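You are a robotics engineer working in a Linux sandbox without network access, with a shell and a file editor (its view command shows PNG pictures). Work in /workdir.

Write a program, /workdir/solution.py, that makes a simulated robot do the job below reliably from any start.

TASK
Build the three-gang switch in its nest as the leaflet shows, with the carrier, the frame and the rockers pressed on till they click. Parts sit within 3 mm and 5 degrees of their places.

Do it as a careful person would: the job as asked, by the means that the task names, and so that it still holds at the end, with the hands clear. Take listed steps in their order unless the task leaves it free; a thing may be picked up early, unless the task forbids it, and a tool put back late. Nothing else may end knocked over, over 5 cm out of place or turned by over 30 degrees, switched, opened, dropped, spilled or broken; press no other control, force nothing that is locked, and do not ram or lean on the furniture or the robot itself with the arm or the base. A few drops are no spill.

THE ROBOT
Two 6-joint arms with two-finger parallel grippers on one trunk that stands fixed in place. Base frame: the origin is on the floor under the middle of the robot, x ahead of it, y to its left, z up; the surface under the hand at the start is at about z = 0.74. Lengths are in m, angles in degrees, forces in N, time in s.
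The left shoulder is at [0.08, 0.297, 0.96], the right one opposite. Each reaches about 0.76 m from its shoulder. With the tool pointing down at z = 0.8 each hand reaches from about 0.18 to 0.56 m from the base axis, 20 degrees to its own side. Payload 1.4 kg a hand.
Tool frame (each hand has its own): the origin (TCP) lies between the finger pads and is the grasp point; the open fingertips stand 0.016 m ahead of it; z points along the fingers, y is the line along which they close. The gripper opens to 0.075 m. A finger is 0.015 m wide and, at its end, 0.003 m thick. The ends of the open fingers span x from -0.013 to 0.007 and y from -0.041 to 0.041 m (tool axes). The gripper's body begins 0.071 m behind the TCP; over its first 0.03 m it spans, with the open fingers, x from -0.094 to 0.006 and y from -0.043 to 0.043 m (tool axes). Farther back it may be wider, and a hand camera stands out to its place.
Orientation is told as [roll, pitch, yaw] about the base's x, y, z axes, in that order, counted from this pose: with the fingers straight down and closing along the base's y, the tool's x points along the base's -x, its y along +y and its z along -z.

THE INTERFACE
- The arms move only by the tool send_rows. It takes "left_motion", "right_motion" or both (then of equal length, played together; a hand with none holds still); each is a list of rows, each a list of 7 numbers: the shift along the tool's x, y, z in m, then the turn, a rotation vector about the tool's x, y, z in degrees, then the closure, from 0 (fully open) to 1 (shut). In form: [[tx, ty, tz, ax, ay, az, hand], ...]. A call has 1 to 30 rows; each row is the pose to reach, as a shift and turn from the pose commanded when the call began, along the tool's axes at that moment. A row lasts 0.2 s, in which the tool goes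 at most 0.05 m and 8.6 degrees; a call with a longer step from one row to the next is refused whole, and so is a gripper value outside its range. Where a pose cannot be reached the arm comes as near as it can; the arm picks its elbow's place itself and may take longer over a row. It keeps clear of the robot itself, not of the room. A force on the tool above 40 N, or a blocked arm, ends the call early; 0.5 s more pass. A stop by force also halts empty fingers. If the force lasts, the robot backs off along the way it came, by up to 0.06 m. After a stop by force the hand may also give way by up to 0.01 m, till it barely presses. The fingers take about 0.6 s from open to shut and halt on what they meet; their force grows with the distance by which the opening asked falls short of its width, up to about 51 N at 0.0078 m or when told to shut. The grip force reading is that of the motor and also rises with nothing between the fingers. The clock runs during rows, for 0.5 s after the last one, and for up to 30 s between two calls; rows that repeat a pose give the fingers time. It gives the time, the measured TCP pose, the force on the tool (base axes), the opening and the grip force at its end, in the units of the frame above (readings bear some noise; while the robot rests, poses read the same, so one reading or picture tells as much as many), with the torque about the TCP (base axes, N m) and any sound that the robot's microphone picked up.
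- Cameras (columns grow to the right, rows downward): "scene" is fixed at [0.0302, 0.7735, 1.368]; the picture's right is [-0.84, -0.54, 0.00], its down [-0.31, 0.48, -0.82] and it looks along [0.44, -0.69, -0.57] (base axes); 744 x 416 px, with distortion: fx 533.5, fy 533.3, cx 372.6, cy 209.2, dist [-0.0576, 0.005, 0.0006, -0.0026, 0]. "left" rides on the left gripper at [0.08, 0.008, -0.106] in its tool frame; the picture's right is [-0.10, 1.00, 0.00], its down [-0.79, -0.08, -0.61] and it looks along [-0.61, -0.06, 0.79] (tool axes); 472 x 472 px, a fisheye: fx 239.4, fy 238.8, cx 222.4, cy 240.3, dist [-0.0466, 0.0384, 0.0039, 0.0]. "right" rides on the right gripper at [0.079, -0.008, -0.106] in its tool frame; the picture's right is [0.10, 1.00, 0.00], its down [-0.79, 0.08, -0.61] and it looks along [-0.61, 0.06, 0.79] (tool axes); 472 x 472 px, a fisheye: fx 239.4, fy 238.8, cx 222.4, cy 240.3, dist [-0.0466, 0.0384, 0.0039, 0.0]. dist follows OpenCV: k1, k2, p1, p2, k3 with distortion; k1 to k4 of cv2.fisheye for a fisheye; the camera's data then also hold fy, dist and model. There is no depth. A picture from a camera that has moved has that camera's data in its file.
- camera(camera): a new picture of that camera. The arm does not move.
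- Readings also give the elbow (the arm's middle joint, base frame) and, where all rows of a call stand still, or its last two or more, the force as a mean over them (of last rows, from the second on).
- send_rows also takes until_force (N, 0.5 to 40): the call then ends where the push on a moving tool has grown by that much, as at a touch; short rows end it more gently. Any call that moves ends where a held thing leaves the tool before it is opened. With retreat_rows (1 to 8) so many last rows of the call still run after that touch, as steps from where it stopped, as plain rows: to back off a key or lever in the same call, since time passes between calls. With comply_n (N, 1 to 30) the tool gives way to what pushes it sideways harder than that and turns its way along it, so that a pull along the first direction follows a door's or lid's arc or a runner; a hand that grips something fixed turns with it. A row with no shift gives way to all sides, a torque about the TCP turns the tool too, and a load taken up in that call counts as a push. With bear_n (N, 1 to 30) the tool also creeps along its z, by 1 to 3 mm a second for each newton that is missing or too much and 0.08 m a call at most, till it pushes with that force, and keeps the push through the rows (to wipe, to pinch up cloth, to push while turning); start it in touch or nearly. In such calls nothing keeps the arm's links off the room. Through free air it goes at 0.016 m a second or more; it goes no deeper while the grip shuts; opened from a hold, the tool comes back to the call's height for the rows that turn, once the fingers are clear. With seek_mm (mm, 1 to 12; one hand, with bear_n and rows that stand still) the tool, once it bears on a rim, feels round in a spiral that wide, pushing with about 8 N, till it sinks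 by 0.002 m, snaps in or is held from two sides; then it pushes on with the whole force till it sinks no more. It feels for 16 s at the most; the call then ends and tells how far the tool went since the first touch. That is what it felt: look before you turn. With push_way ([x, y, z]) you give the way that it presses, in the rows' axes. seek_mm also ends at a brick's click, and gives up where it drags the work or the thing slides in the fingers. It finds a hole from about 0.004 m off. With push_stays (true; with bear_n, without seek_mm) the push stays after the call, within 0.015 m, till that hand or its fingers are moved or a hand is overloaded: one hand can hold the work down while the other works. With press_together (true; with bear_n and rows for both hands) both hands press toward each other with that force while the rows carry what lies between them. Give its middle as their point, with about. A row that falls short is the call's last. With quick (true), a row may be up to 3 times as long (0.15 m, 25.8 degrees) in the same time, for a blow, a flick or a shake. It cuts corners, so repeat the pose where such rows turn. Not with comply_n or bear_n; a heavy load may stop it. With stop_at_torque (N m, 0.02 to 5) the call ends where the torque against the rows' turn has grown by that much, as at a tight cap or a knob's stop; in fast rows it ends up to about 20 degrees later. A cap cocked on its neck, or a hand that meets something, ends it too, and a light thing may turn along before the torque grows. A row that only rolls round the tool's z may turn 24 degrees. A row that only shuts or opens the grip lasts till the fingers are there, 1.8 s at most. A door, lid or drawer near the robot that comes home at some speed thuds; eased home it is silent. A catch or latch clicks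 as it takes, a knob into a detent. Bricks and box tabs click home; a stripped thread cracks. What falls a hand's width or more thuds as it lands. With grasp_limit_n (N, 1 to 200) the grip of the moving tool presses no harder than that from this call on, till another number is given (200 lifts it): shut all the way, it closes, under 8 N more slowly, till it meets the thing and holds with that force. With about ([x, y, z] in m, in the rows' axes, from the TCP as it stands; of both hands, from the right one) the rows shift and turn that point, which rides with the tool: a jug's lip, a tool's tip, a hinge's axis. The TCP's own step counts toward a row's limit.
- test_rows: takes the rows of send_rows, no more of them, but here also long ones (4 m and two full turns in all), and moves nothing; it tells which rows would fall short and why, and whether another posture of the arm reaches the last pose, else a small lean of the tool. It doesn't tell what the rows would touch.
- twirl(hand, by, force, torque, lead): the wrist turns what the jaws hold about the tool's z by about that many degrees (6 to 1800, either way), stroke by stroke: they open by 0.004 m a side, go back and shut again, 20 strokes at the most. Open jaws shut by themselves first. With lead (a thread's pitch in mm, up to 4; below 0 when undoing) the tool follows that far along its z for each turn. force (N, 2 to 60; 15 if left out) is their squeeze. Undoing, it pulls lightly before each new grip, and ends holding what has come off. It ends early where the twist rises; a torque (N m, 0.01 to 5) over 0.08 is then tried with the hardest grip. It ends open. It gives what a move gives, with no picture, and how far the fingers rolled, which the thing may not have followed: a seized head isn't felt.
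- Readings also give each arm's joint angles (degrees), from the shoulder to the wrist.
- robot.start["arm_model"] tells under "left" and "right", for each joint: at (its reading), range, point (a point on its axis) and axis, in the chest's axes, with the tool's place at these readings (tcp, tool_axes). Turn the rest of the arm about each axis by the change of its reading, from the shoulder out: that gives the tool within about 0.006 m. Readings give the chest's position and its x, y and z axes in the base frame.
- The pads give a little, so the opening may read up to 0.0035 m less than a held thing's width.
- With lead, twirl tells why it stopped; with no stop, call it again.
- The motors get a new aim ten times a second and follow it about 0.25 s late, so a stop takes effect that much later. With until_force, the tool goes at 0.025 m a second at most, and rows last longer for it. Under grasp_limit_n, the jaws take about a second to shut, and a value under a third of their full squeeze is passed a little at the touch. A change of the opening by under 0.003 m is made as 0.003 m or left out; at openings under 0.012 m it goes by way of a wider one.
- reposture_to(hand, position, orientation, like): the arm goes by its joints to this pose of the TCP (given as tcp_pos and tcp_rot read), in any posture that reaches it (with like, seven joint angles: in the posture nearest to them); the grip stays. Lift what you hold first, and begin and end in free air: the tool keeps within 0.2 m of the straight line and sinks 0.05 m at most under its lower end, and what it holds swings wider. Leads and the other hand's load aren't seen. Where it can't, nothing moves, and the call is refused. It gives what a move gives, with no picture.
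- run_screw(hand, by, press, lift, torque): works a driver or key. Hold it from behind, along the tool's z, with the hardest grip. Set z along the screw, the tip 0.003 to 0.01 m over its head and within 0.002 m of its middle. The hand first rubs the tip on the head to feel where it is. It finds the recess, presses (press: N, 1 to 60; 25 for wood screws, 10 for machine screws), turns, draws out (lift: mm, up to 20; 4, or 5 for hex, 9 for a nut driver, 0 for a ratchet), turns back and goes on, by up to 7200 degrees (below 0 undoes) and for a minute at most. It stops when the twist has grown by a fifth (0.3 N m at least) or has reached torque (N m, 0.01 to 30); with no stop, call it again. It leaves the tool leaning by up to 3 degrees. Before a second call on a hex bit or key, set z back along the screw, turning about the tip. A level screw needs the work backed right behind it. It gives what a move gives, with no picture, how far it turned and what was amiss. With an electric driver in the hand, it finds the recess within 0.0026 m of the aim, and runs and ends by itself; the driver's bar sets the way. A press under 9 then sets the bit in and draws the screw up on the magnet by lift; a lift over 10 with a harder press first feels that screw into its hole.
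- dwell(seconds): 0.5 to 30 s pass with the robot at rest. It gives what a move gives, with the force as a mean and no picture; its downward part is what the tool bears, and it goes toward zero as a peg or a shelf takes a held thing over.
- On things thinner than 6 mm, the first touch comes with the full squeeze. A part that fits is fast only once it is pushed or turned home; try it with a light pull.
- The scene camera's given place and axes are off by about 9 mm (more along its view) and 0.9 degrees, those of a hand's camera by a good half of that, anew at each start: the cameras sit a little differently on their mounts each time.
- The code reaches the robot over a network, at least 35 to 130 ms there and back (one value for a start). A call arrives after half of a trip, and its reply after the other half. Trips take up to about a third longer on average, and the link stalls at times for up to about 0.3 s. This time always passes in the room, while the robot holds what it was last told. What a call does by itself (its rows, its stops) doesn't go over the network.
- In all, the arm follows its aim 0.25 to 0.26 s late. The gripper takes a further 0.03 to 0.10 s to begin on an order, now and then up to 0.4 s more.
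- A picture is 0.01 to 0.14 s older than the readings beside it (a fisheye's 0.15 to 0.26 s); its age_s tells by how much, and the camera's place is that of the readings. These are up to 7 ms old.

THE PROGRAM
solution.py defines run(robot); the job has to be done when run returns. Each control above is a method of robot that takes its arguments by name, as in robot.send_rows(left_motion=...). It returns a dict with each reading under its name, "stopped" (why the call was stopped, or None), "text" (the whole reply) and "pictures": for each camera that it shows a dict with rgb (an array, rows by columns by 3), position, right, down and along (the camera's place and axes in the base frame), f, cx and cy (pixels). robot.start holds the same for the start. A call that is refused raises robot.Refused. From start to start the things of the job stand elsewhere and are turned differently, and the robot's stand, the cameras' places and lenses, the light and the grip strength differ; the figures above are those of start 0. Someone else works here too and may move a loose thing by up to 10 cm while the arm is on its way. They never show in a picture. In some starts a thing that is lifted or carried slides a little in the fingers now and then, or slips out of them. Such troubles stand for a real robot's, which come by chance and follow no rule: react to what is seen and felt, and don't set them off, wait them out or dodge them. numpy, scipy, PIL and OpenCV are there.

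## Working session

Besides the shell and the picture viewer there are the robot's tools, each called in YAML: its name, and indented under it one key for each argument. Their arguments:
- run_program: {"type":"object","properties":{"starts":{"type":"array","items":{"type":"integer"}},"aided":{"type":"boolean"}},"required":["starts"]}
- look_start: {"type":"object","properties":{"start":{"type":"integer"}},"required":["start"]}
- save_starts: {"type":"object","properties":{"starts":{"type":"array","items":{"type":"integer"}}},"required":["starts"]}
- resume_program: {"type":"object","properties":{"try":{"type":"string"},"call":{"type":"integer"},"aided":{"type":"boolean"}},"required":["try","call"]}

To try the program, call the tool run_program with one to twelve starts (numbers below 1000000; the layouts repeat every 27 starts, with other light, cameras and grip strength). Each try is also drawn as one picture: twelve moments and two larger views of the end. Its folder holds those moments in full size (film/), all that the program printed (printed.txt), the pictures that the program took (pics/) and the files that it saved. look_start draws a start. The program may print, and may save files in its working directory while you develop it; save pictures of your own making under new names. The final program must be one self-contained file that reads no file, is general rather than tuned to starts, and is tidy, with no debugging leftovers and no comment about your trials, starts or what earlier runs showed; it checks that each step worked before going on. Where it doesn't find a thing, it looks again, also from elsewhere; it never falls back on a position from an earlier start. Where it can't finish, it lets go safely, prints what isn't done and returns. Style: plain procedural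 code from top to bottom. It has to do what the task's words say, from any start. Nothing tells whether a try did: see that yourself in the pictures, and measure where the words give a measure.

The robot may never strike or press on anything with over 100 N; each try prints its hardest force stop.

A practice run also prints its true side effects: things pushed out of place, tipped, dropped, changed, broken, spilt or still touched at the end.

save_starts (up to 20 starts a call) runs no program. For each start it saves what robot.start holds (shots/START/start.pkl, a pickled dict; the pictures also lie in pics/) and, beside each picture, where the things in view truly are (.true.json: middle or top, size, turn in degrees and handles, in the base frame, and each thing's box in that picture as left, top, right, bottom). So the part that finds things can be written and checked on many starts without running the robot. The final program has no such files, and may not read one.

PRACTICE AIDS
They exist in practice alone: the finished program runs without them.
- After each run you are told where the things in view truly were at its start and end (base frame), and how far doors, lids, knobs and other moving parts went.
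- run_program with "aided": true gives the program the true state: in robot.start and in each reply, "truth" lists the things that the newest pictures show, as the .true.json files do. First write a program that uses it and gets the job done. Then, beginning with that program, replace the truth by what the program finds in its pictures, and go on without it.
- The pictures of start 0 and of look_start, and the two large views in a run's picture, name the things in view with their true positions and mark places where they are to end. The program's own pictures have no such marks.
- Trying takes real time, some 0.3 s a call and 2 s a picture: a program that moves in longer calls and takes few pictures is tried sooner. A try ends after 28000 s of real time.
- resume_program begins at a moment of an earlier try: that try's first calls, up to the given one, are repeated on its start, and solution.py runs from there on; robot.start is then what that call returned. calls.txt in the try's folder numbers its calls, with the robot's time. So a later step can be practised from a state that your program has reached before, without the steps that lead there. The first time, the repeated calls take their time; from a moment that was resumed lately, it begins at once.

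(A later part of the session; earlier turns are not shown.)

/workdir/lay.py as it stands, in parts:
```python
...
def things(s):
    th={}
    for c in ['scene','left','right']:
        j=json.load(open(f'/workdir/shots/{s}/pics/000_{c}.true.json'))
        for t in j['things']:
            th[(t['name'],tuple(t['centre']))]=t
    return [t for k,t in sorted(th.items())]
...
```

```bash
cd /workdir && ls && wc -l *.py && cat lib0.py
```

```text
__pycache__
an1.py
an2.py
an3.py
cam.py
edge.py
fing.py
head.py
kin.py
kinba.py
lay.py
lib0.py
mont.py
nest27.pkl
nestba.py
pics
runs
shots
solution.py
start0
v
   10 an1.py
    9 an2.py
    9 an3.py
   27 cam.py
   81 edge.py
   37 fing.py
  101 head.py
   46 kin.py
   40 kinba.py
   15 lay.py
  477 lib0.py
   14 mont.py
   37 nestba.py
   27 solution.py
  930 total
import itertools
from types import SimpleNamespace

import cv2
import numpy as np
from numpy.linalg import inv, norm
from scipy.optimize import least_squares
from scipy.spatial.transform import Rotation

MM = 0.001
TABLE = 0.74
HANDS = ("left", "right")
SIDE = {"left": 1, "right": -1}
DOWN = np.diag([-1.0, 1.0, -1.0])
OPEN = 0.075

# What the program has found out so far; run() fills it.
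S = SimpleNamespace()


# ---------------------------------------------------------------- poses

def pose(rot=np.eye(3), at=(0, 0, 0)):
    T = np.eye(4)
    T[:3, :3], T[:3, 3] = rot, at
    return T


def shift(x=0.0, y=0.0, z=0.0):
    return pose(at=(x, y, z))


def turn(axis, degrees):
    c, s = np.cos(np.radians(degrees)), np.sin(np.radians(degrees))
    i, j = {"x": (1, 2), "y": (2, 0), "z": (0, 1)}[axis]
    T = np.eye(4)
    T[i, i], T[i, j], T[j, i], T[j, j] = c, -s, s, c
    return T


def twist(v):
    """The pose for a rotation vector (radians) followed by a shift."""
    return pose(cv2.Rodrigues(np.array(v[:3], float))[0], v[3:6])


def untwist(T):
    return np.r_[Rotation.from_matrix(T[:3, :3]).as_rotvec(), T[:3, 3]]


def apply(T, points):
    return np.asarray(points) @ T[:3, :3].T + T[:3, 3]


def angle(A, B):
    return np.degrees(np.arccos(np.clip((np.trace(A[:3, :3].T @ B[:3, :3]) - 1) / 2, -1, 1)))


def blend(A, B, share):
    return A @ twist(untwist(inv(A) @ B) * share)


def aimed(at, heading=0.0, tilt=0.0):
    """A tool pose whose fingers lean out by tilt towards heading."""
    return shift(*at) @ turn("z", heading) @ turn("y", -tilt) @ pose(DOWN)


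def yaw_of(T):
    return np.degrees(np.arctan2(T[1, 0], T[0, 0]))


# ---------------------------------------------------------------- the arms

UPPER_ARM, FOREARM, ELBOW_BEND = 0.264, 0.2522, np.radians(13.76)
WRIST, HAND_LENGTH, HAND_OFFSET, SHOULDER_OFFSET = 0.074, 0.1665, 0.0437, 0.02
JOINT_LOW = np.radians([-140, -80, 10, -86, 6, -115])
JOINT_HIGH = np.radians([165, 114, 170, 86, 174, 115])
STICKING = np.radians([0.35, 0.85, 0.8, 0.5, 0.35, 0.45])


def arm_base(hand):
    return np.array([0.06, 0.3 * SIDE[hand], 0.96])


def forward(hand, q):
    side, up = SIDE[hand], np.array([0, 0, 1.0])
    out = np.array([np.cos(q[0]), -side * np.sin(q[0]), 0])
    across = np.array([-out[1], out[0], 0])
    slope, pitch = q[1] + q[2] - ELBOW_BEND, np.pi - q[1] - q[2] - q[3]
    down, ahead = out * np.sin(pitch) - up * np.cos(pitch), out * np.cos(pitch) + up * np.sin(pitch)
    wrist = (arm_base(hand) + WRIST * down
             + out * (SHOULDER_OFFSET + UPPER_ARM * np.sin(q[1]) + FOREARM * np.sin(slope))
             + up * (UPPER_ARM * np.cos(q[1]) + FOREARM * np.cos(slope)))
    z = down * np.sin(q[4]) - side * across * np.cos(q[4])
    beside = across * np.sin(q[4]) + side * down * np.cos(q[4])
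    x = -ahead * np.cos(q[5]) - side * beside * np.sin(q[5])
    y = beside * np.cos(q[5]) - side * ahead * np.sin(q[5])
    return pose(np.column_stack([x, y, z]), wrist + HAND_OFFSET * x + HAND_LENGTH * z)


def inverse(hand, T):
    """Joint angles for one or many tool poses, and the length the arm has to spare."""
    side = SIDE[hand]
    x, y, z = T[..., :3, 0], T[..., :3, 1], T[..., :3, 2]
    wrist = T[..., :3, 3] - HAND_OFFSET * x - HAND_LENGTH * z - arm_base(hand)
    swing = np.arctan2(wrist[..., 1], wrist[..., 0])
    c, s = np.cos(swing), np.sin(swing)
    pitch = np.arctan2(z[..., 0] * c + z[..., 1] * s, -z[..., 2])
    lean = np.arcsin(np.clip(z[..., 1] * c - z[..., 0] * s, -1, 1))
    far = np.hypot(wrist[..., 0], wrist[..., 1]) - SHOULDER_OFFSET - WRIST * np.sin(pitch)
    high = wrist[..., 2] + WRIST * np.cos(pitch)
    span = np.hypot(far, high)
    bend = np.arccos(np.clip((span ** 2 - UPPER_ARM ** 2 - FOREARM ** 2) / (2 * UPPER_ARM * FOREARM), -1, 1))
    shoulder = np.arctan2(far, high) - np.arctan2(FOREARM * np.sin(bend), UPPER_ARM + FOREARM * np.cos(bend))
    ahead = np.stack([c * np.cos(pitch), s * np.cos(pitch), np.sin(pitch)], -1)
    roll = np.arctan2((y * ahead).sum(-1), -(x * ahead).sum(-1))
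    elbow = bend + ELBOW_BEND
    q = [-side * swing, shoulder, elbow, np.pi - pitch - shoulder - elbow, np.pi / 2 + side * lean, -side * roll]
    return np.stack(q, -1), UPPER_ARM + FOREARM - span


def reachable(hand, T, spare=0.006):
    q, left_over = inverse(hand, T)
    return (left_over > spare) & (q > JOINT_LOW).all(-1) & (q < JOINT_HIGH).all(-1)


def weight_levers(q):
    """How hard gravity pulls on each joint, in shares of its pull on the stretched arm."""
    pitch = np.pi - q[1] - q[2] - q[3]
    hand = np.sin(pitch) * (0.4 + 0.6 * np.sin(q[4]))
    forearm = 0.8 * np.sin(q[1] + q[2] - ELBOW_BEND) + 0.2 * hand
    return np.array([0, 0.55 * np.sin(q[1]) + 0.45 * forearm, forearm, hand, -np.cos(pitch) * np.cos(q[4]), 0])


def true_pose(hand, q, errors=None):
    """Where the tool really is when the motors read q: offsets, sag and the tool's seat."""
    e = S.errors[hand] if errors is None else errors
    return forward(hand, q + e[:6] + e[6:12] * weight_levers(q)) @ twist(e[12:18])


def motor_pose(hand, T):
    """The pose that the motors read when the tool really is at T."""
    e = S.errors[hand]
    real = inverse(hand, T @ inv(twist(e[12:18])))[0]
    q = real - e[:6]
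    return forward(hand, q - e[6:12] * weight_levers(q))


def reading(hand, reply=None):
    reply = reply or S.reply
    rot = Rotation.from_euler("xyz", reply[hand + "_tcp_rot"], degrees=True).as_matrix()
    return pose(rot @ DOWN, reply[hand + "_tcp_pos"])


def where(hand):
    return true_pose(hand, inverse(hand, reading(hand))[0])


def width(hand):
    return S.reply[hand + "_width"]


def play(hand, poses, gap=None, **options):
    """Send motor poses as rows. Returns False if the call ended early or fell short."""
    if gap is not None:
        S.gap[hand] = gap
    closure = float(np.clip(1 - S.gap[hand] / OPEN, 0, 1))
    for first in range(0, len(poses), 30):
        batch, back = poses[first:first + 30], inv(S.command[hand])
        steps = [untwist(back @ T) for T in batch]
        rows = [[*map(float, v[3:]), *map(float, np.degrees(v[:3])), closure] for v in steps]
        S.reply = S.robot.send_rows(**{hand + "_motion": rows}, **options)
        S.command[hand] = batch[-1]
        if S.reply["stopped"] or "out of reach" in S.reply["text"]:
            S.command[hand] = reading(hand)
            return False
    return True


def between(A, B, step=0.035, degrees=7.0):
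    count = int(np.ceil(max(norm((B - A)[:3, 3]) / step, angle(A, B) / degrees, 1)))
    return [blend(A, B, (k + 1) / count) for k in range(count)]


def shaken(hand, poses, strengths):
    """The same poses with the joints rocked to and fro, which frees them of their friction."""
    return [forward(hand, inverse(hand, T)[0] + STICKING * strength * (-1) ** k)
            for k, (T, strength) in enumerate(zip(poses, strengths))]


def easing(hand, T, rows=14):
    return shaken(hand, [T] * rows, np.linspace(1.45, 0.3, rows)) + [T]


def swing(hand, A, B):
    """Motor poses from A to B with all joints turning evenly."""
    qa, qb = inverse(hand, A)[0], inverse(hand, B)[0]
    count = int(np.ceil(np.degrees(np.abs(qb - qa).max()) / 6)) + 1
    poses = [A]
    for k in range(count):
        poses += between(poses[-1], forward(hand, qa + (qb - qa) * (k + 1) / count), 0.045, 8.2)
    return poses[1:]


def move(hand, T, gap=None, step=0.035, ease=True):
    """Straight to the true pose T."""
    goal = motor_pose(hand, T)
    return play(hand, between(S.command[hand], goal, step) + (easing(hand, goal) if ease else []), gap)


def settle(hand, T, within=0.6 * MM, tries=5, gap=None):
    """Come to rest at the true pose T, as nearly as the joints' friction allows."""
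    for _ in range(tries):
        if not move(hand, T, gap, step=0.01):
            return False
        S.command[hand] = blend(S.command[hand], reading(hand), 0.35)
        if norm((where(hand) - T)[:3, 3] * [1, 1, 0.5]) < within:
            break
    return True


# ---------------------------------------------------------------- pictures

def project(pic, points):
    """Pixels of points given in the fisheye camera's frame."""
    k, off = pic["dist"], np.hypot(points[..., 0], points[..., 1]) + 1e-12
    t = np.arctan2(off, points[..., 2])
    t2 = t * t
    scale = t * (1 + t2 * (k[0] + t2 * (k[1] + t2 * (k[2] + t2 * k[3])))) / off
    return np.stack([pic["cx"] + pic["f"] * scale * points[..., 0],
                     pic["cy"] + pic["fy"] * scale * points[..., 1]], -1)


def rays(pic, pixels):
    k = pic["dist"]
    x, y = (pixels[..., 0] - pic["cx"]) / pic["f"], (pixels[..., 1] - pic["cy"]) / pic["fy"]
    off = np.hypot(x, y) + 1e-12
    grid = np.linspace(0, 1.6, 800)
    t = np.interp(off, grid * (1 + k[0] * grid ** 2 + k[1] * grid ** 4 + k[2] * grid ** 6 + k[3] * grid ** 8), grid)
    return np.stack([np.sin(t) * x / off, np.sin(t) * y / off, np.cos(t)], -1)


def given_pose(pic):
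    u, _, v = np.linalg.svd(np.column_stack([pic["right"], pic["down"], pic["along"]]))
    return pose(u @ v, pic["position"])


def prepare(pic, hand, gap):
    """Add to a picture the joint angles, the camera's true pose and the colour gradients."""
    pic = dict(pic, hand=hand, gap=gap)
    pic["q"] = inverse(hand, given_pose(pic) @ inv(S.given_mount[hand]))[0]
    pic["pose"] = true_pose(hand, pic["q"]) @ S.mount[hand]
    rgb = cv2.GaussianBlur(pic["rgb"].astype(np.float32), (0, 0), 0.6)
    tones = np.dstack([rgb.mean(2), 2 * (rgb[..., 0] - rgb[..., 1]), 1.5 * (rgb[..., 2] - rgb[..., 1])])
    pic["dx"], pic["dy"] = cv2.Scharr(tones, -1, 1, 0) / 32, cv2.Scharr(tones, -1, 0, 1) / 32
    return pic


def look(hand):
    return prepare(S.robot.camera(camera=hand)["pictures"][hand], hand, width(hand))


def in_view(pic, pixels, margin=4):
    size = np.array(pic["rgb"].shape[1::-1])
    return ((pixels > margin) & (pixels < size - 1 - margin)).all(-1) & (
        norm(pixels - [pic["cx"], pic["cy"]], axis=-1) < 1.02 * pic["f"] - margin)


def lookup(image, pixels):
    at = np.clip(np.rint(pixels).astype(int), 0, np.array(image.shape[1::-1]) - 1)
    return image[at[..., 1], at[..., 0]]


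# ---------------------------------------------------------------- edge models

def rectangle(x, y, z, length, depth, inside=0):
    """Four edges; inside is +1 where the inside is brighter, -1 where darker, 0 if either."""
    corners = [(x + a * length / 2, y + b * depth / 2, z) for a, b in ((-1, -1), (1, -1), (1, 1), (-1, 1))]
    return [(corners[k], corners[(k + 1) % 4], inside) for k in range(4)]


def circle(x, y, z, radius, inside=0):
    corners = [(x + 1.05 * radius * np.cos(a), y + 1.05 * radius * np.sin(a), z) for a in np.arange(10) * np.pi / 5]
    return [(corners[k], corners[(k + 1) % 10], inside) for k in range(10)]


def box_edges(x, y, low, high, length, depth):
    top, foot = rectangle(x, y, high, length, depth), rectangle(x, y, low, length, depth)
    return top + foot + [(a[0], b[0], 0) for a, b in zip(top, foot)]


def edge_model(edges, boxes=(), step=1.5):
    """Points along edges, and the boxes (x, y, low, high, length, depth) that may hide them; from mm."""
    points, ways, signs = [], [], []
    for a, b, sign in edges:
        a, b = np.array(a, float), np.array(b, float)
        length = norm(b - a)
        count = max(1, round((length - 2) / step))
        share = 0.5 + ((np.arange(count) + 0.5) / count - 0.5) * max(length - 2, 0) / length
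        points.append(a + share[:, None] * (b - a))
        ways.append(np.tile((b - a) / length, (count, 1)))
        signs += [sign] * count
    spans = [[(x - length / 2, y - depth / 2, low), (x + length / 2, y + depth / 2, high)]
             for x, y, low, high, length, depth in boxes]
    return SimpleNamespace(points=np.vstack(points) * MM, ways=np.vstack(ways), signs=np.array(signs),
                           boxes=np.array(spans, float).reshape(-1, 2, 3) * MM)


def hidden(points, eye, boxes):
    """Which points the boxes hide from the eye."""
    way = (eye - points + 1e-10)[:, None]
    a, b = (boxes[:, 0] + 2e-5 - points[:, None]) / way, (boxes[:, 1] - 2e-5 - points[:, None]) / way
    return (np.maximum(np.minimum(a, b).max(2), 0) < np.minimum(np.maximum(a, b).min(2), 1)).any(1)


def edge_pixels(pic, T, points, ways):
    """Pixels and outward normals of edge points; T takes them to the camera's frame."""
    pixels = project(pic, apply(T, points))
    along = project(pic, apply(T, points + ways * 1e-4)) - pixels
    along /= norm(along, axis=1, keepdims=True) + 1e-12
    return pixels, np.column_stack([along[:, 1], -along[:, 0]])


def match_edges(pic, T, model, reach, covered=None):
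    """Find in the picture the edge nearest to each visible model point."""
    pixels, normals = edge_pixels(pic, T, model.points, model.ways)
    seen = in_view(pic, pixels) & ~hidden(model.points, inv(T)[:3, 3], model.boxes)
    if covered is not None:
        seen &= ~lookup(covered, pixels)
    pixels, normals, signs = pixels[seen], normals[seen], model.signs[seen, None]
    if not seen.any():
        return model.points[seen], pixels, normals, np.zeros(0)
    offsets = np.arange(-np.ceil(2.5 * reach + 1), np.ceil(2.5 * reach + 1) + 0.1, 0.5)
    at = (pixels[:, None] + offsets[:, None] * normals[:, None]).astype(np.float32)
    slope = (cv2.remap(pic["dx"], at, None, cv2.INTER_CUBIC) * normals[:, None, :1]
             + cv2.remap(pic["dy"], at, None, cv2.INTER_CUBIC) * normals[:, None, 1:])
    strength = np.where(signs == 0, norm(slope, axis=2), np.maximum(0, slope[..., 0] * signs))
    peaks = (strength[:, 1:-1] >= strength[:, :-2]) & (strength[:, 1:-1] > strength[:, 2:])
    merit = peaks * np.sqrt(strength[:, 1:-1]) * np.exp(-0.5 * (offsets[1:-1] / (1.5 * reach)) ** 2)
    row, k = np.arange(len(pixels)), merit.argmax(1) + 1
    before, peak, after = strength[row, k - 1], strength[row, k], strength[row, k + 1]
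    off = offsets[k] + np.clip(0.25 * (before - after) / np.minimum(before - 2 * peak + after, -1e-6), -0.5, 0.5)
    weights = (merit.max(1) > 0) * peak ** 2 / (peak ** 2 + 16) * np.exp(-0.5 * (off / reach) ** 2)
    return model.points[seen], pixels + normals * off[:, None], normals, weights


def fit_edges(views, T, spread, reaches=(3, 2, 1.5, 1, 1, 0.7, 0.7)):
    """Move the pose T till the model's edges lie on those in the pictures.

    views holds (picture, camera pose, model, covered pixels). spread says how far T may be
    off about (degrees) and along (mm) its own axes. Returns the pose and the share of edges found.
    """
    scale, v, score = np.r_[np.radians(spread[:3]), np.array(spread[3:]) * MM], np.zeros(6), 0.0
    for reach in reaches:
        normal, side, found = np.eye(6), v.copy(), []
        for pic, camera, model, covered in views:
            start = inv(camera) @ T
            points, pixels, normals, weights = match_edges(pic, start @ twist(v * scale), model, reach, covered)
            misses = [((project(pic, apply(start @ twist((v + d) * scale), points)) - pixels) * normals).sum(1)
                      for d in np.vstack([np.zeros(6), np.eye(6) * 1e-3])]
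            slopes = (np.array(misses[1:]) - misses[0]) / 1e-3
            normal += (slopes * weights) @ slopes.T
            side += (slopes * weights) @ misses[0]
            found.append(weights)
        v -= np.linalg.solve(normal, side)
        found = np.concatenate(found)
        score = found.mean() if len(found) > 8 else 0.0
    return T @ twist(v * scale), score


def search_edges(pic, T, model, pixels_off, yaws=(0,), scales=(1,), covered=None):
    """The pose near T (model to camera) whose edges fit best, over shifts, turns and distances."""
    slope = cv2.GaussianBlur(np.dstack([pic["dx"][..., 0], pic["dy"][..., 0]]), (0, 0), 1.2)
    slope /= norm(slope, axis=2, keepdims=True) + 4
    if covered is not None:
        slope[covered] = 0
    pad = 2 * pixels_off + 1
    slope = np.pad(slope, ((pad, pad), (pad, pad), (0, 0)))
    seen = ~hidden(model.points, inv(T)[:3, 3], model.boxes)
    seen &= np.cumsum(seen) % max(1, seen.sum() // 200) == 0
    best = (-np.inf, T, np.zeros(2))
    for yaw, scale in itertools.product(yaws, scales):
        tried = T @ turn("z", yaw)
        tried[:3, 3] *= scale
        pixels, normals = edge_pixels(pic, tried, model.points[seen], model.ways[seen])
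        corners = np.clip(np.rint(pixels).astype(int) + pad - pixels_off, 0, np.array(slope.shape[1::-1]) - pad)
        votes = np.zeros((pad, pad), np.float32)
        for (u, v), normal, sign in zip(corners, normals.astype(np.float32), model.signs[seen]):
            vote = slope[v:v + pad, u:u + pad] @ normal
            votes += vote * sign if sign else 0.6 * np.abs(vote)
        if votes.max() > best[0]:
            best = (votes.max(), tried, np.array(np.unravel_index(votes.argmax(), votes.shape))[::-1] - pixels_off)
    _, T, off = best
    middle = project(pic, T[:3, 3])
    return twist(np.r_[np.cross(rays(pic, middle), rays(pic, middle + off)), 0, 0, 0]) @ T


# ---------------------------------------------------------------- the fingers

def finger_model(gap):
    """The fingers' outline as their own camera sees it, in the tool's frame."""
    edges = []
    for side in (-1, 1):
        for a, b in (((6.8, 2.6, 15), (6.8, 5.6, -2)), ((7, 6.3, -9), (7, 16.1, -33)),
                     ((-11, -0.1, 14), (-41.6, 1.55, -22)), ((7, -0.3, 16), (7, 2.7, 16))):
            edges.append((*[(x, side * (gap / MM / 2 + y), z) for x, y, z in (a, b)], 0))
    model = edge_model(edges, step=1.5)
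    tips = model.points[:, 2] > 15.9 * MM
    for name in ("points", "ways", "signs"):
        setattr(model, name, np.repeat(getattr(model, name), np.where(tips, 4, 1), axis=0))
    return model


def fill(mask, pic, T, corners, value=1):
    """Paint the outline of a convex body with these corners."""
    pairs = np.array(list(itertools.combinations(range(len(corners)), 2)))
    share = np.linspace(0, 1, 5)[:, None, None]
    points = (corners[pairs[:, 0]] * share + corners[pairs[:, 1]] * (1 - share)).reshape(-1, 3)
    outline = cv2.convexHull(np.rint(project(pic, apply(T, points)) * 8).astype(np.int32))
    cv2.fillConvexPoly(mask, outline, value, cv2.LINE_8, 3)


def finger_pieces(gap):
    """Each finger as convex pieces, in the tool's frame."""
    levels = [(16, -6.5, 0, 2.5), (-6, -25, 0, 6.3), (-45, -60, 0, 22), (-62, -94, 0, 24)]
    return [np.array([(x, side * (gap / MM / 2 + y), z) for z, back, inner, outer in pair
                      for x, y in ((7, inner), (7, outer), (back, inner), (back, inner + 2.5))]) * MM
            for side in (-1, 1) for pair in zip(levels, levels[1:])]


def hand_mask(pic, margin=2):
    """The pixels that the hand itself covers."""
    mask, T = np.zeros(pic["rgb"].shape[:2], np.uint8), inv(S.mount[pic["hand"]])
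    for piece in finger_pieces(pic["gap"]):
        fill(mask, pic, T, piece)
    mask[int(project(pic, apply(T, [0.007, 0, -0.05]))[1]):] = 1
    return cv2.dilate(mask, np.ones((2 * margin + 1,) * 2, np.uint8)) > 0


# ---------------------------------------------------------------- the nest
# Its frame: origin in the middle of the housing's top, x along it towards the lamp, y towards the bar.

PITCH = 30
FIXTURE_EDGES = [edge for a in (-1, 1) for edge in rectangle(a * 57.5, 0, -6.6, 9.5, 29.6, 1) + [
    edge for b in (-1, 1) for edge in rectangle(a * 34, b * 31.45, -6.6, 21.7, 9.7, 1)
    + circle(a * 66.8, b * 37.8, -13.3, 4.1, 1)]]
HOUSING_EDGES = (rectangle(0, 0, 0, 104, 52, 1) + rectangle(0, 17.95, 0, 72.3, 9.1, -1)
                 + rectangle(44.45, 0.25, 0, 8.4, 14.4, -1)
                 + [edge for x in (-PITCH, 0, PITCH) for edge in
                    rectangle(x, 0.4, 0, 12.4, 20.55, -1) + rectangle(x, -17.35, 0, 14.4, 10.1, -1)])
HOUSING_BOX = (0, 0, -14, 0, 104, 52)
EMPTY_NEST = edge_model(FIXTURE_EDGES + HOUSING_EDGES, [HOUSING_BOX], 2)


def start_up(robot):
    S.robot, S.reply = robot, robot.start
    S.command = {hand: reading(hand) for hand in HANDS}
    S.gap = {hand: OPEN for hand in HANDS}
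    S.errors = {hand: np.zeros(18) for hand in HANDS}
    S.given_mount, S.mount, S.sightings, S.nest = {}, {}, [], None
    for hand in HANDS:
        model = robot.start["arm_model"][hand]
        u, _, v = np.linalg.svd(np.array(model["tool_axes"]).T)
        tool = pose(u @ v, robot.start[hand + "_tcp_pos"])
        S.given_mount[hand] = S.mount[hand] = inv(tool) @ given_pose(robot.start["pictures"][hand])


def fit_mount(hand, pics):
    """Where the camera really sits on the hand, from the fingers' outline at several openings."""
    best = (0, None)
    for along in (-0.012, -0.006, 0, 0.006, 0.012):
        T = shift(z=along) @ inv(S.given_mount[hand])
        T = search_edges(pics[0], T, finger_model(pics[0]["gap"]), 22)
        T = pose(inv(S.given_mount[hand])[:3, :3], T[:3, 3])
        T, score = fit_edges([(pic, np.eye(4), finger_model(pic["gap"]), None) for pic in pics], T,
                             [0.4, 0.4, 0.4, 10, 10, 10], (4, 3, 3, 2, 2, 1.5, 1, 1, 0.7, 0.7))
        best = max(best, (score, inv(T)), key=lambda found: found[0])
    return best
```

```bash
cd /workdir && cat head.py && cat lay.py mont.py cam.py
```

```text
import numpy as np
from scipy.spatial.transform import Rotation as Rot
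DOWN=np.diag([-1.,1.,-1.])
def pose(R,p):
    T=np.eye(4);T[:3,:3]=R;T[:3,3]=p;return T
def rx(a): return Rot.from_euler('x',a,degrees=True).as_matrix()
def ry(a): return Rot.from_euler('y',a,degrees=True).as_matrix()
def rz(a): return Rot.from_euler('z',a,degrees=True).as_matrix()
def tool(p,yaw=0,tilt=0,roll=0):
    return pose(rz(yaw)@ry(-tilt)@rz(roll)@DOWN,p)
def read(r,h):
    return pose(Rot.from_euler('xyz',r[h+'_tcp_rot'],degrees=True).as_matrix()@DOWN,r[h+'_tcp_pos'])
def fk_model(m,q,chest=(0,0,.96)):
    T=np.eye(4)
    for a,p,q0,q1 in zip(m['axis'],m['point'],m['at'],q):
        R=Rot.from_rotvec(np.array(a)*np.radians(q1-q0)).as_matrix()
        T=T@pose(R,np.array(p)-R@p)
    T=T@pose(np.array(m['tool_axes']).T,m['tcp']);T[:3,3]+=chest
    return T
def ik(h,T):
    s=1 if h=='left' else -1
    x,y,z,p=T[:3,0],T[:3,1],T[:3,2],T[:3,3]
    W=p-.0437*x-.1665*z-np.array([.06,.3*s,.96])
    a=np.arctan2(W[1],W[0]); e=np.array([np.cos(a),np.sin(a),0]); n=np.array([-e[1],e[0],0])
    side=np.arcsin(z@n); pit=np.arctan2(z@e,-z[2])
    r=W@e-.02-.074*np.sin(pit); u=W[2]+.074*np.cos(pit)
    d=np.hypot(r,u)
    c=(d*d-.264**2-.2522**2)/(2*.264*.2522)
    b=np.arccos(np.clip(c,-1,1))
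    q1=np.arctan2(r,u)-np.arctan2(.2522*np.sin(b),.264+.2522*np.cos(b))
    q3=b+np.radians(13.76)
    q4=np.pi-pit-q1-q3
    ax=e*np.cos(pit)+np.array([0,0,np.sin(pit)])
    q6=np.arctan2(y@ax,-x@ax)
    return np.degrees([-s*a,q1,0,q3,q4,np.pi/2+s*side,-s*q6*1]),d
import os,sys,time,pickle
LOG=[]
class S: verbose=False
def init(robot):
    S.robot=robot;S.r=robot.start
    S.cmd={h:read(robot.start,h) for h in('left','right')}
    S.grip={'left':0.,'right':0.}
    S.n=0
def rows_to(h,T,grip=None,step=.04,ang=7,n=None,hold=0):
    D=np.linalg.inv(S.cmd[h])@T
    rv=Rot.from_matrix(D[:3,:3]).as_rotvec(degrees=True)
    n=n or max(1,int(np.ceil(max(np.linalg.norm(D[:3,3])/step,np.linalg.norm(rv)/ang))))
    g=S.grip[h] if grip is None else grip
    return [[*map(float,D[:3,3]*min(1,(i+1)/n)),*map(float,rv*min(1,(i+1)/n)),g] for i in range(n+hold)]
def go(h,T,grip=None,step=.04,ang=7,n=None,hold=1,**kw):
    rows=rows_to(h,T,grip,step,ang,n,hold)
    r=S.robot.send_rows(**{h+'_motion':rows},**kw)
    S.cmd[h]=T.copy();S.grip[h]=rows[-1][6];S.r=r
    M=read(r,h);e=M[:3,3]-T[:3,3]
    er=Rot.from_matrix(M[:3,:3]@T[:3,:3].T).as_rotvec(degrees=True)
    if S.verbose: print(h,'t',r['time_s'],'cmd',np.round(T[:3,3],4),'err mm',np.round(e*1000,1),'rot',np.round(er,1),'F',r[h+'_ft_force'],'w',r[h+'_width'],r[h+'_grip_force'],'stop',r['stopped'],'q',r[h+'_joint angles'],list(r['pictures']))
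    LOG.append(('go',h,T,{k:v for k,v in r.items() if k!='pictures'}))
    return r
def snap(c,tag=''):
    r=S.robot.camera(camera=c)
    LOG.append(('pic',c,tag,r))
    return r
def done():
    pickle.dump(LOG,open('log.pkl','wb'))
def fk(h,q):
    s=1 if h=='left' else -1
    q=np.radians(q);a=-s*q[0]
    e=np.array([np.cos(a),np.sin(a),0]);n=np.array([-e[1],e[0],0]);up=np.array([0,0,1.])
    b=q[1]+q[3]-np.radians(13.76);pit=np.pi-q[1]-q[3]-q[4];side=s*(q[5]-np.pi/2)
    dn=e*np.sin(pit)-up*np.cos(pit);ax=e*np.cos(pit)+up*np.sin(pit)
    W=np.array([.06,.3*s,.96])+e*(.02+.264*np.sin(q[1])+.2522*np.sin(b))+up*(.264*np.cos(q[1])+.2522*np.cos(b))+.074*dn
    z=dn*np.cos(side)+n*np.sin(side);y0=np.cross(z,-ax);r=-s*q[6]
    x=-ax*np.cos(r)+y0*np.sin(r);y=np.cross(z,x)
    return pose(np.column_stack([x,y,z]),W+.0437*x+.1665*z)
def play(h,Ts,grip=None,**kw):
    I=np.linalg.inv(S.cmd[h]);g=S.grip[h] if grip is None else grip
    rows=[]
    for T in Ts:
        D=I@T;rows.append([*map(float,D[:3,3]),*map(float,Rot.from_matrix(D[:3,:3]).as_rotvec(degrees=True)),g])
    r=S.robot.send_rows(**{h+'_motion':rows},**kw)
    S.cmd[h]=Ts[-1].copy();S.grip[h]=g;S.r=r
    if 'out of reach' in r['text'] or r['stopped']:
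        print('SHORT',r['text'].split('\n')[-3:],r['stopped']);S.cmd[h]=read(r,h)
    return r
def okpose(h,T,lim=.505):
    q,d=ik(h,T)
    return d<lim and abs(q[4])<85 and abs(q[6])<112 and 8<q[5]<172 and q[3]<170 and -80<q[1]<112
def jgo(h,T,grip=None,hold=2):
    q0,q1=ik(h,S.cmd[h])[0],ik(h,T)[0]
    n=1
    while True:
        Ts=[fk(h,q0+(q1-q0)*k/n) for k in range(n+1)]
        if all(np.linalg.norm((b-a)[:3,3])<.04 and Rot.from_matrix(a[:3,:3].T@b[:3,:3]).magnitude()<np.radians(7.5) for a,b in zip(Ts,Ts[1:])): break
        n+=1
    Ts=Ts[1:]+[T]*hold
    while Ts:
        r=play(h,Ts[:20],grip);Ts=Ts[20:]
    LOG.append(('go',h,T,{k:v for k,v in r.items() if k!='pictures'}))
    return r
def up(T,z):
    T=T.copy();T[2,3]=max(z,T[2,3]);return T
import json,glob,pickle,numpy as np
def things(s):
    th={}
    for c in ['scene','left','right']:
        j=json.load(open(f'/workdir/shots/{s}/pics/000_{c}.true.json'))
        for t in j['things']:
            th[(t['name'],tuple(t['centre']))]=t
    return [t for k,t in sorted(th.items())]
if __name__=='__main__':
  for s in list(range(31))+[54,55,1000,2000]:
    th=things(s)
    d=[(min(np.hypot(t['centre'][0]-.06,t['centre'][1]-y) for y in (.3,-.3)),t['name'].split()[-1]) for t in th]
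    d.sort(reverse=True)
    f=[t for t in th if t['name']=='gold frame'][0]
    print(s,len(th),' '.join(f'{n}:{a:.3f}' for a,n in d[:5]),'| min %.2f'%d[-1][0],'| frame',f['centre'],f['tilt'],f['foot_top_z'], [ (t['name'],t['tilt'],t['foot_top_z']) for t in th if t['name']!='gold frame' and (t['tilt'] or t['foot_top_z'][0]!=0.74)])
import sys,cv2,numpy as np
def mont(ims,cols,out='/workdir/v/a.png',labels=None):
    h=max(i.shape[0] for i in ims);w=max(i.shape[1] for i in ims)
    rows=(len(ims)+cols-1)//cols
    M=np.zeros((rows*h,cols*w,3),np.uint8)
    for k,i in enumerate(ims):
        M[k//cols*h:k//cols*h+i.shape[0],k%cols*w:k%cols*w+i.shape[1]]=i
        if labels: cv2.putText(M,str(labels[k]),(k%cols*w+4,k//cols*h+16),0,.5,(0,255,255),1,cv2.LINE_AA)
    cv2.imwrite(out,M)
if __name__=='__main__':
    # cols scale x0,y0,x1,y1 files
    cols=int(sys.argv[1]);sc=float(sys.argv[2]);x0,y0,x1,y1=map(int,sys.argv[3].split(','))
    fs=sys.argv[4:]
    mont([cv2.resize(cv2.imread(f)[y0:y1,x0:x1],None,fx=sc,fy=sc,interpolation=cv2.INTER_CUBIC if sc>=1 else cv2.INTER_AREA) for f in fs],cols,labels=[f.split('/')[-1][:-4] for f in fs])
import numpy as np,cv2,pickle
from kin import *
def cam_pose(pic):
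    R=np.column_stack([pic['right'],pic['down'],pic['along']]);U,_,V=np.linalg.svd(R)
    return pose(U@V,pic['position'])
def project(pic,P):
    k=pic['dist'];r=np.hypot(P[...,0],P[...,1])+1e-12;t=np.arctan2(r,P[...,2]);t2=t*t
    s=t*(1+t2*(k[0]+t2*(k[1]+t2*(k[2]+t2*k[3]))))/r
    return np.stack([pic['cx']+pic['f']*s*P[...,0],pic['cy']+pic['fy']*s*P[...,1]],-1)
def rays(pic,uv):
    k=pic['dist'];x=(uv[...,0]-pic['cx'])/pic['f'];y=(uv[...,1]-pic['cy'])/pic['fy'];d=np.hypot(x,y)+1e-12;t=d.copy()
    for _ in range(12):
        t2=t*t;t=t-(t*(1+t2*(k[0]+t2*(k[1]+t2*(k[2]+t2*k[3]))))-d)/(1+t2*(3*k[0]+t2*(5*k[1]+t2*(7*k[2]+9*t2*k[3]))))
    return np.stack([np.sin(t)*x/d,np.sin(t)*y/d,np.cos(t)],-1)
def xf(T,P): return P@T[:3,:3].T+T[:3,3]
inv=np.linalg.inv
def ortho(pic,Tco,z,ext,res):
    xs=np.arange(-ext[0],ext[0],res);ys=np.arange(ext[1],-ext[1],-res);X,Y=np.meshgrid(xs,ys)
    uv=project(pic,xf(Tco,np.dstack([X,Y,X*0+z]))).astype(np.float32)
    return cv2.remap(pic['rgb'][...,::-1],uv[...,0],uv[...,1],cv2.INTER_CUBIC)
def load_pics(d):
    L=pickle.load(open(d+'/log.pkl','rb'));out=[];last={}
    for l in L:
        if l[0]=='go': last=l[3]
        if l[0]=='pic': 
            p=dict(l[3]['pictures'][l[1]]);p['hand']=l[1];p['tag']=l[2];p['read']=last;out.append(p)
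    return out
```

View /workdir/start0/pics/000_scene.png

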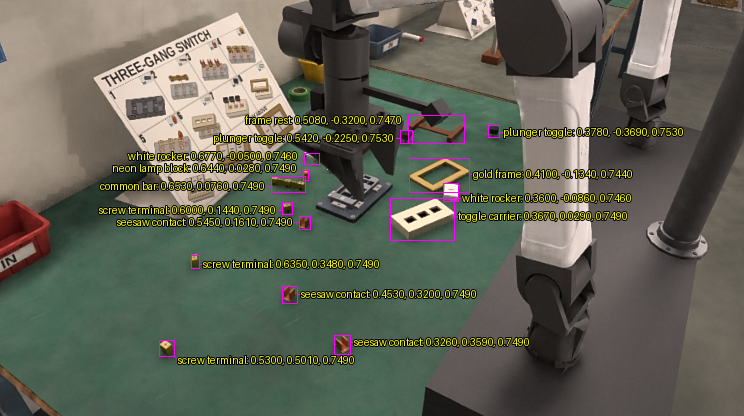

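```bash
cd /workdir && cat solution.py && ls runs runs/008_start27 runs/008_start27/pics && python -c "
from lay import *
for t in things(7): print(t)
"
```

```text
import sys;sys.path.insert(0,'/workdir')
from head import *
def run(robot):
    init(robot)
    P={'left':[('contact',.453,.32),('terminal',.53,.501),('bar',.653,.076),('lamp',.644,.028),('carrier',.367,.029)],'right':[('toggle',.542,-.225),('frame',.41,-.134),('rocker',.36,-.086)]}
    for h,s in(('left',1),('right',-1)):
        jgo(h,tool([.33,.4*s,.95],0,0))
    for h,s in(('left',1),('right',-1)):
        for g in(0,.3,.6,.85,1):
            jgo(h,tool([.25,.42*s,.92],0,-20),grip=g,hold=5);snap(h,'finger')
        jgo(h,tool([.25,.42*s,.92],0,-20),grip=0,hold=5)
        for name,x,y in P[h]:
            rad=np.degrees(np.arctan2(y-.3*s,x-.06));big=name in('carrier','frame')
            for tilt,dist,ang,dy in[(55,.07,50,-45),(55,.07,50,0),(55,.07,50,45),(55,.075,65,20),(30,.10,20,0)]:
                dist*=1.4 if big else 1
                yaw=rad+dy;e=np.array([np.cos(np.radians(yaw)),np.sin(np.radians(yaw)),0])
                c=np.array([x,y,.75])-e*dist*np.sin(np.radians(ang));c[2]+=dist*np.cos(np.radians(ang))+.008
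                T=tool([0,0,0],yaw,tilt);T[:3,3]=c-T[:3,:3]@[.08,0,-.106]
                T[2,3]=max(T[2,3],.80)
                if not okpose(h,T) or T[0,3]>.73: print('skip',name,tilt,dy);continue
                jgo(h,up(S.cmd[h],.86),hold=0);jgo(h,up(T,.86),hold=0);jgo(h,T,hold=3);snap(h,name)
        jgo(h,up(S.cmd[h],.9));jgo(h,tool([.33,.4*s,.95],0,0))
    # the left fingers seen by the right camera
    jgo('left',tool([.40,.04,.86],0,0),grip=.6)
    for p,yaw,tilt in[([.40,-.10,.93],80,-10),([.42,-.07,.92],60,0),([.48,-.07,.90],75,10)]:
        jgo('right',tool(p,yaw,tilt));snap('right','side')
    done()
runs:
002_start13
004_start0
005_start27
005_start3
006_start27
006_start3
007_start27
008_start27

runs/008_start27:
calls.txt
film
film.png
log.pkl
pics
printed.txt
solution.py

runs/008_start27/pics:
000_left.json
000_left.png
000_right.json
000_right.png
000_scene.json
000_scene.png
005_left.json
005_left.png
007_left.json
007_left.png
009_left.json
009_left.png
012_left.json
012_left.png
014_left.json
014_left.png
020_left.json
020_left.png
025_left.json
025_left.png
030_left.json
030_left.png
035_left.json
035_left.png
039_left.json
039_left.png
044_left.json
044_left.png
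049_left.json
049_left.png
054_left.json
054_left.png
058_left.json
058_left.png
063_left.json
063_left.png
068_left.json
068_left.png
073_left.json
073_left.png
077_left.json
077_left.png
082_left.json
082_left.png
087_left.json
087_left.png
092_right.json
092_right.png
094_right.json
094_right.png
097_right.json
097_right.png
099_right.json
099_right.png
101_right.json
101_right.png
108_right.json
108_right.png
112_right.json
112_right.png
117_right.json
117_right.png
122_right.json
122_right.png
126_right.json
126_right.png
131_right.json
131_right.png
135_right.json
135_right.png
140_right.json
140_right.png
144_right.json
144_right.png
149_right.json
149_right.png
153_right.json
153_right.png
158_right.json
158_right.png
162_right.json
162_right.png
167_right.json
167_right.png
171_right.json
171_right.png
177_right.json
177_right.png
179_right.json
179_right.png
181_right.json
181_right.png
{'name': 'common bar', 'centre': [0.541, -0.176, 0.749], 'size': [0.072, 0.009, 0.018], 'yaw': 13.0, 'tilt': 0, 'foot_top_z': [0.74, 0.758]}
{'name': 'gold frame', 'centre': [0.56, -0.274, 0.744], 'size': [0.118, 0.072, 0.009], 'yaw': -128.0, 'tilt': 0, 'foot_top_z': [0.74, 0.749], 'box': [254, 267, 282, 306]}
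{'name': 'neon lamp block', 'centre': [0.518, 0.325, 0.749], 'size': [0.008, 0.014, 0.018], 'yaw': -22.0, 'tilt': 0, 'foot_top_z': [0.74, 0.758], 'box': [451, 265, 457, 272]}
{'name': 'plunger toggle', 'centre': [0.348, -0.039, 0.753], 'size': [0.024, 0.02, 0.026], 'yaw': 118.0, 'tilt': 0, 'foot_top_z': [0.74, 0.766], 'box': [406, 206, 419, 221]}
{'name': 'plunger toggle', 'centre': [0.395, -0.016, 0.753], 'size': [0.024, 0.02, 0.026], 'yaw': 38.0, 'tilt': 0, 'foot_top_z': [0.74, 0.766], 'box': [405, 226, 416, 240]}
{'name': 'plunger toggle', 'centre': [0.731, -0.028, 0.753], 'size': [0.024, 0.02, 0.026], 'yaw': 124.0, 'tilt': 0, 'foot_top_z': [0.74, 0.766]}
{'name': 'screw terminal', 'centre': [0.568, 0.084, 0.749], 'size': [0.014, 0.01, 0.018], 'yaw': 122.0, 'tilt': 0, 'foot_top_z': [0.74, 0.758], 'box': [398, 282, 406, 290]}
{'name': 'screw terminal', 'centre': [0.6, 0.28, 0.749], 'size': [0.014, 0.01, 0.018], 'yaw': -100.0, 'tilt': 0, 'foot_top_z': [0.74, 0.758], 'box': [430, 284, 438, 293]}
{'name': 'screw terminal', 'centre': [0.669, 0.154, 0.749], 'size': [0.014, 0.01, 0.018], 'yaw': -42.0, 'tilt': 0, 'foot_top_z': [0.74, 0.758], 'box': [397, 303, 404, 312]}
{'name': 'seesaw contact', 'centre': [0.487, 0.363, 0.749], 'size': [0.012, 0.021, 0.018], 'yaw': 57.0, 'tilt': 0, 'foot_top_z': [0.74, 0.758], 'box': [461, 256, 468, 265]}
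{'name': 'seesaw contact', 'centre': [0.512, 0.208, 0.749], 'size': [0.012, 0.021, 0.018], 'yaw': 93.0, 'tilt': 0, 'foot_top_z': [0.74, 0.758], 'box': [432, 264, 441, 273]}
{'name': 'seesaw contact', 'centre': [0.602, 0.238, 0.749], 'size': [0.012, 0.021, 0.018], 'yaw': -146.0, 'tilt': 0, 'foot_top_z': [0.74, 0.758], 'box': [423, 286, 430, 295]}
{'name': 'toggle carrier', 'centre': [0.521, 0.45, 0.749], 'size': [0.109, 0.057, 0.018], 'yaw': -20.0, 'tilt': 0, 'foot_top_z': [0.74, 0.758], 'box': [456, 252, 484, 284]}
{'name': 'white rocker', 'centre': [0.434, 0.063, 0.746], 'size': [0.029, 0.044, 0.012], 'yaw': -49.0, 'tilt': 0, 'foot_top_z': [0.74, 0.752], 'box': [414, 234, 426, 254]}
{'name': 'white rocker', 'centre': [0.475, -0.114, 0.746], 'size': [0.029, 0.044, 0.012], 'yaw': 173.0, 'tilt': 0, 'foot_top_z': [0.74, 0.752], 'box': [350, 250, 373, 267]}
{'name': 'white rocker', 'centre': [0.494, 0.116, 0.746], 'size': [0.029, 0.044, 0.012], 'yaw': 8.0, 'tilt': 0, 'foot_top_z': [0.74, 0.752], 'box': [412, 257, 429, 270]}
```

```bash
cd /workdir/runs/008_start27/pics && python /workdir/mont.py 4 1 0,0,472,472 020_left.png 025_left.png 039_left.png 044_left.png 063_left.png 068_left.png 108_right.png 117_right.png 131_right.png 135_right.png 153_right.png 162_right.png
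```

```text
(no output)
```

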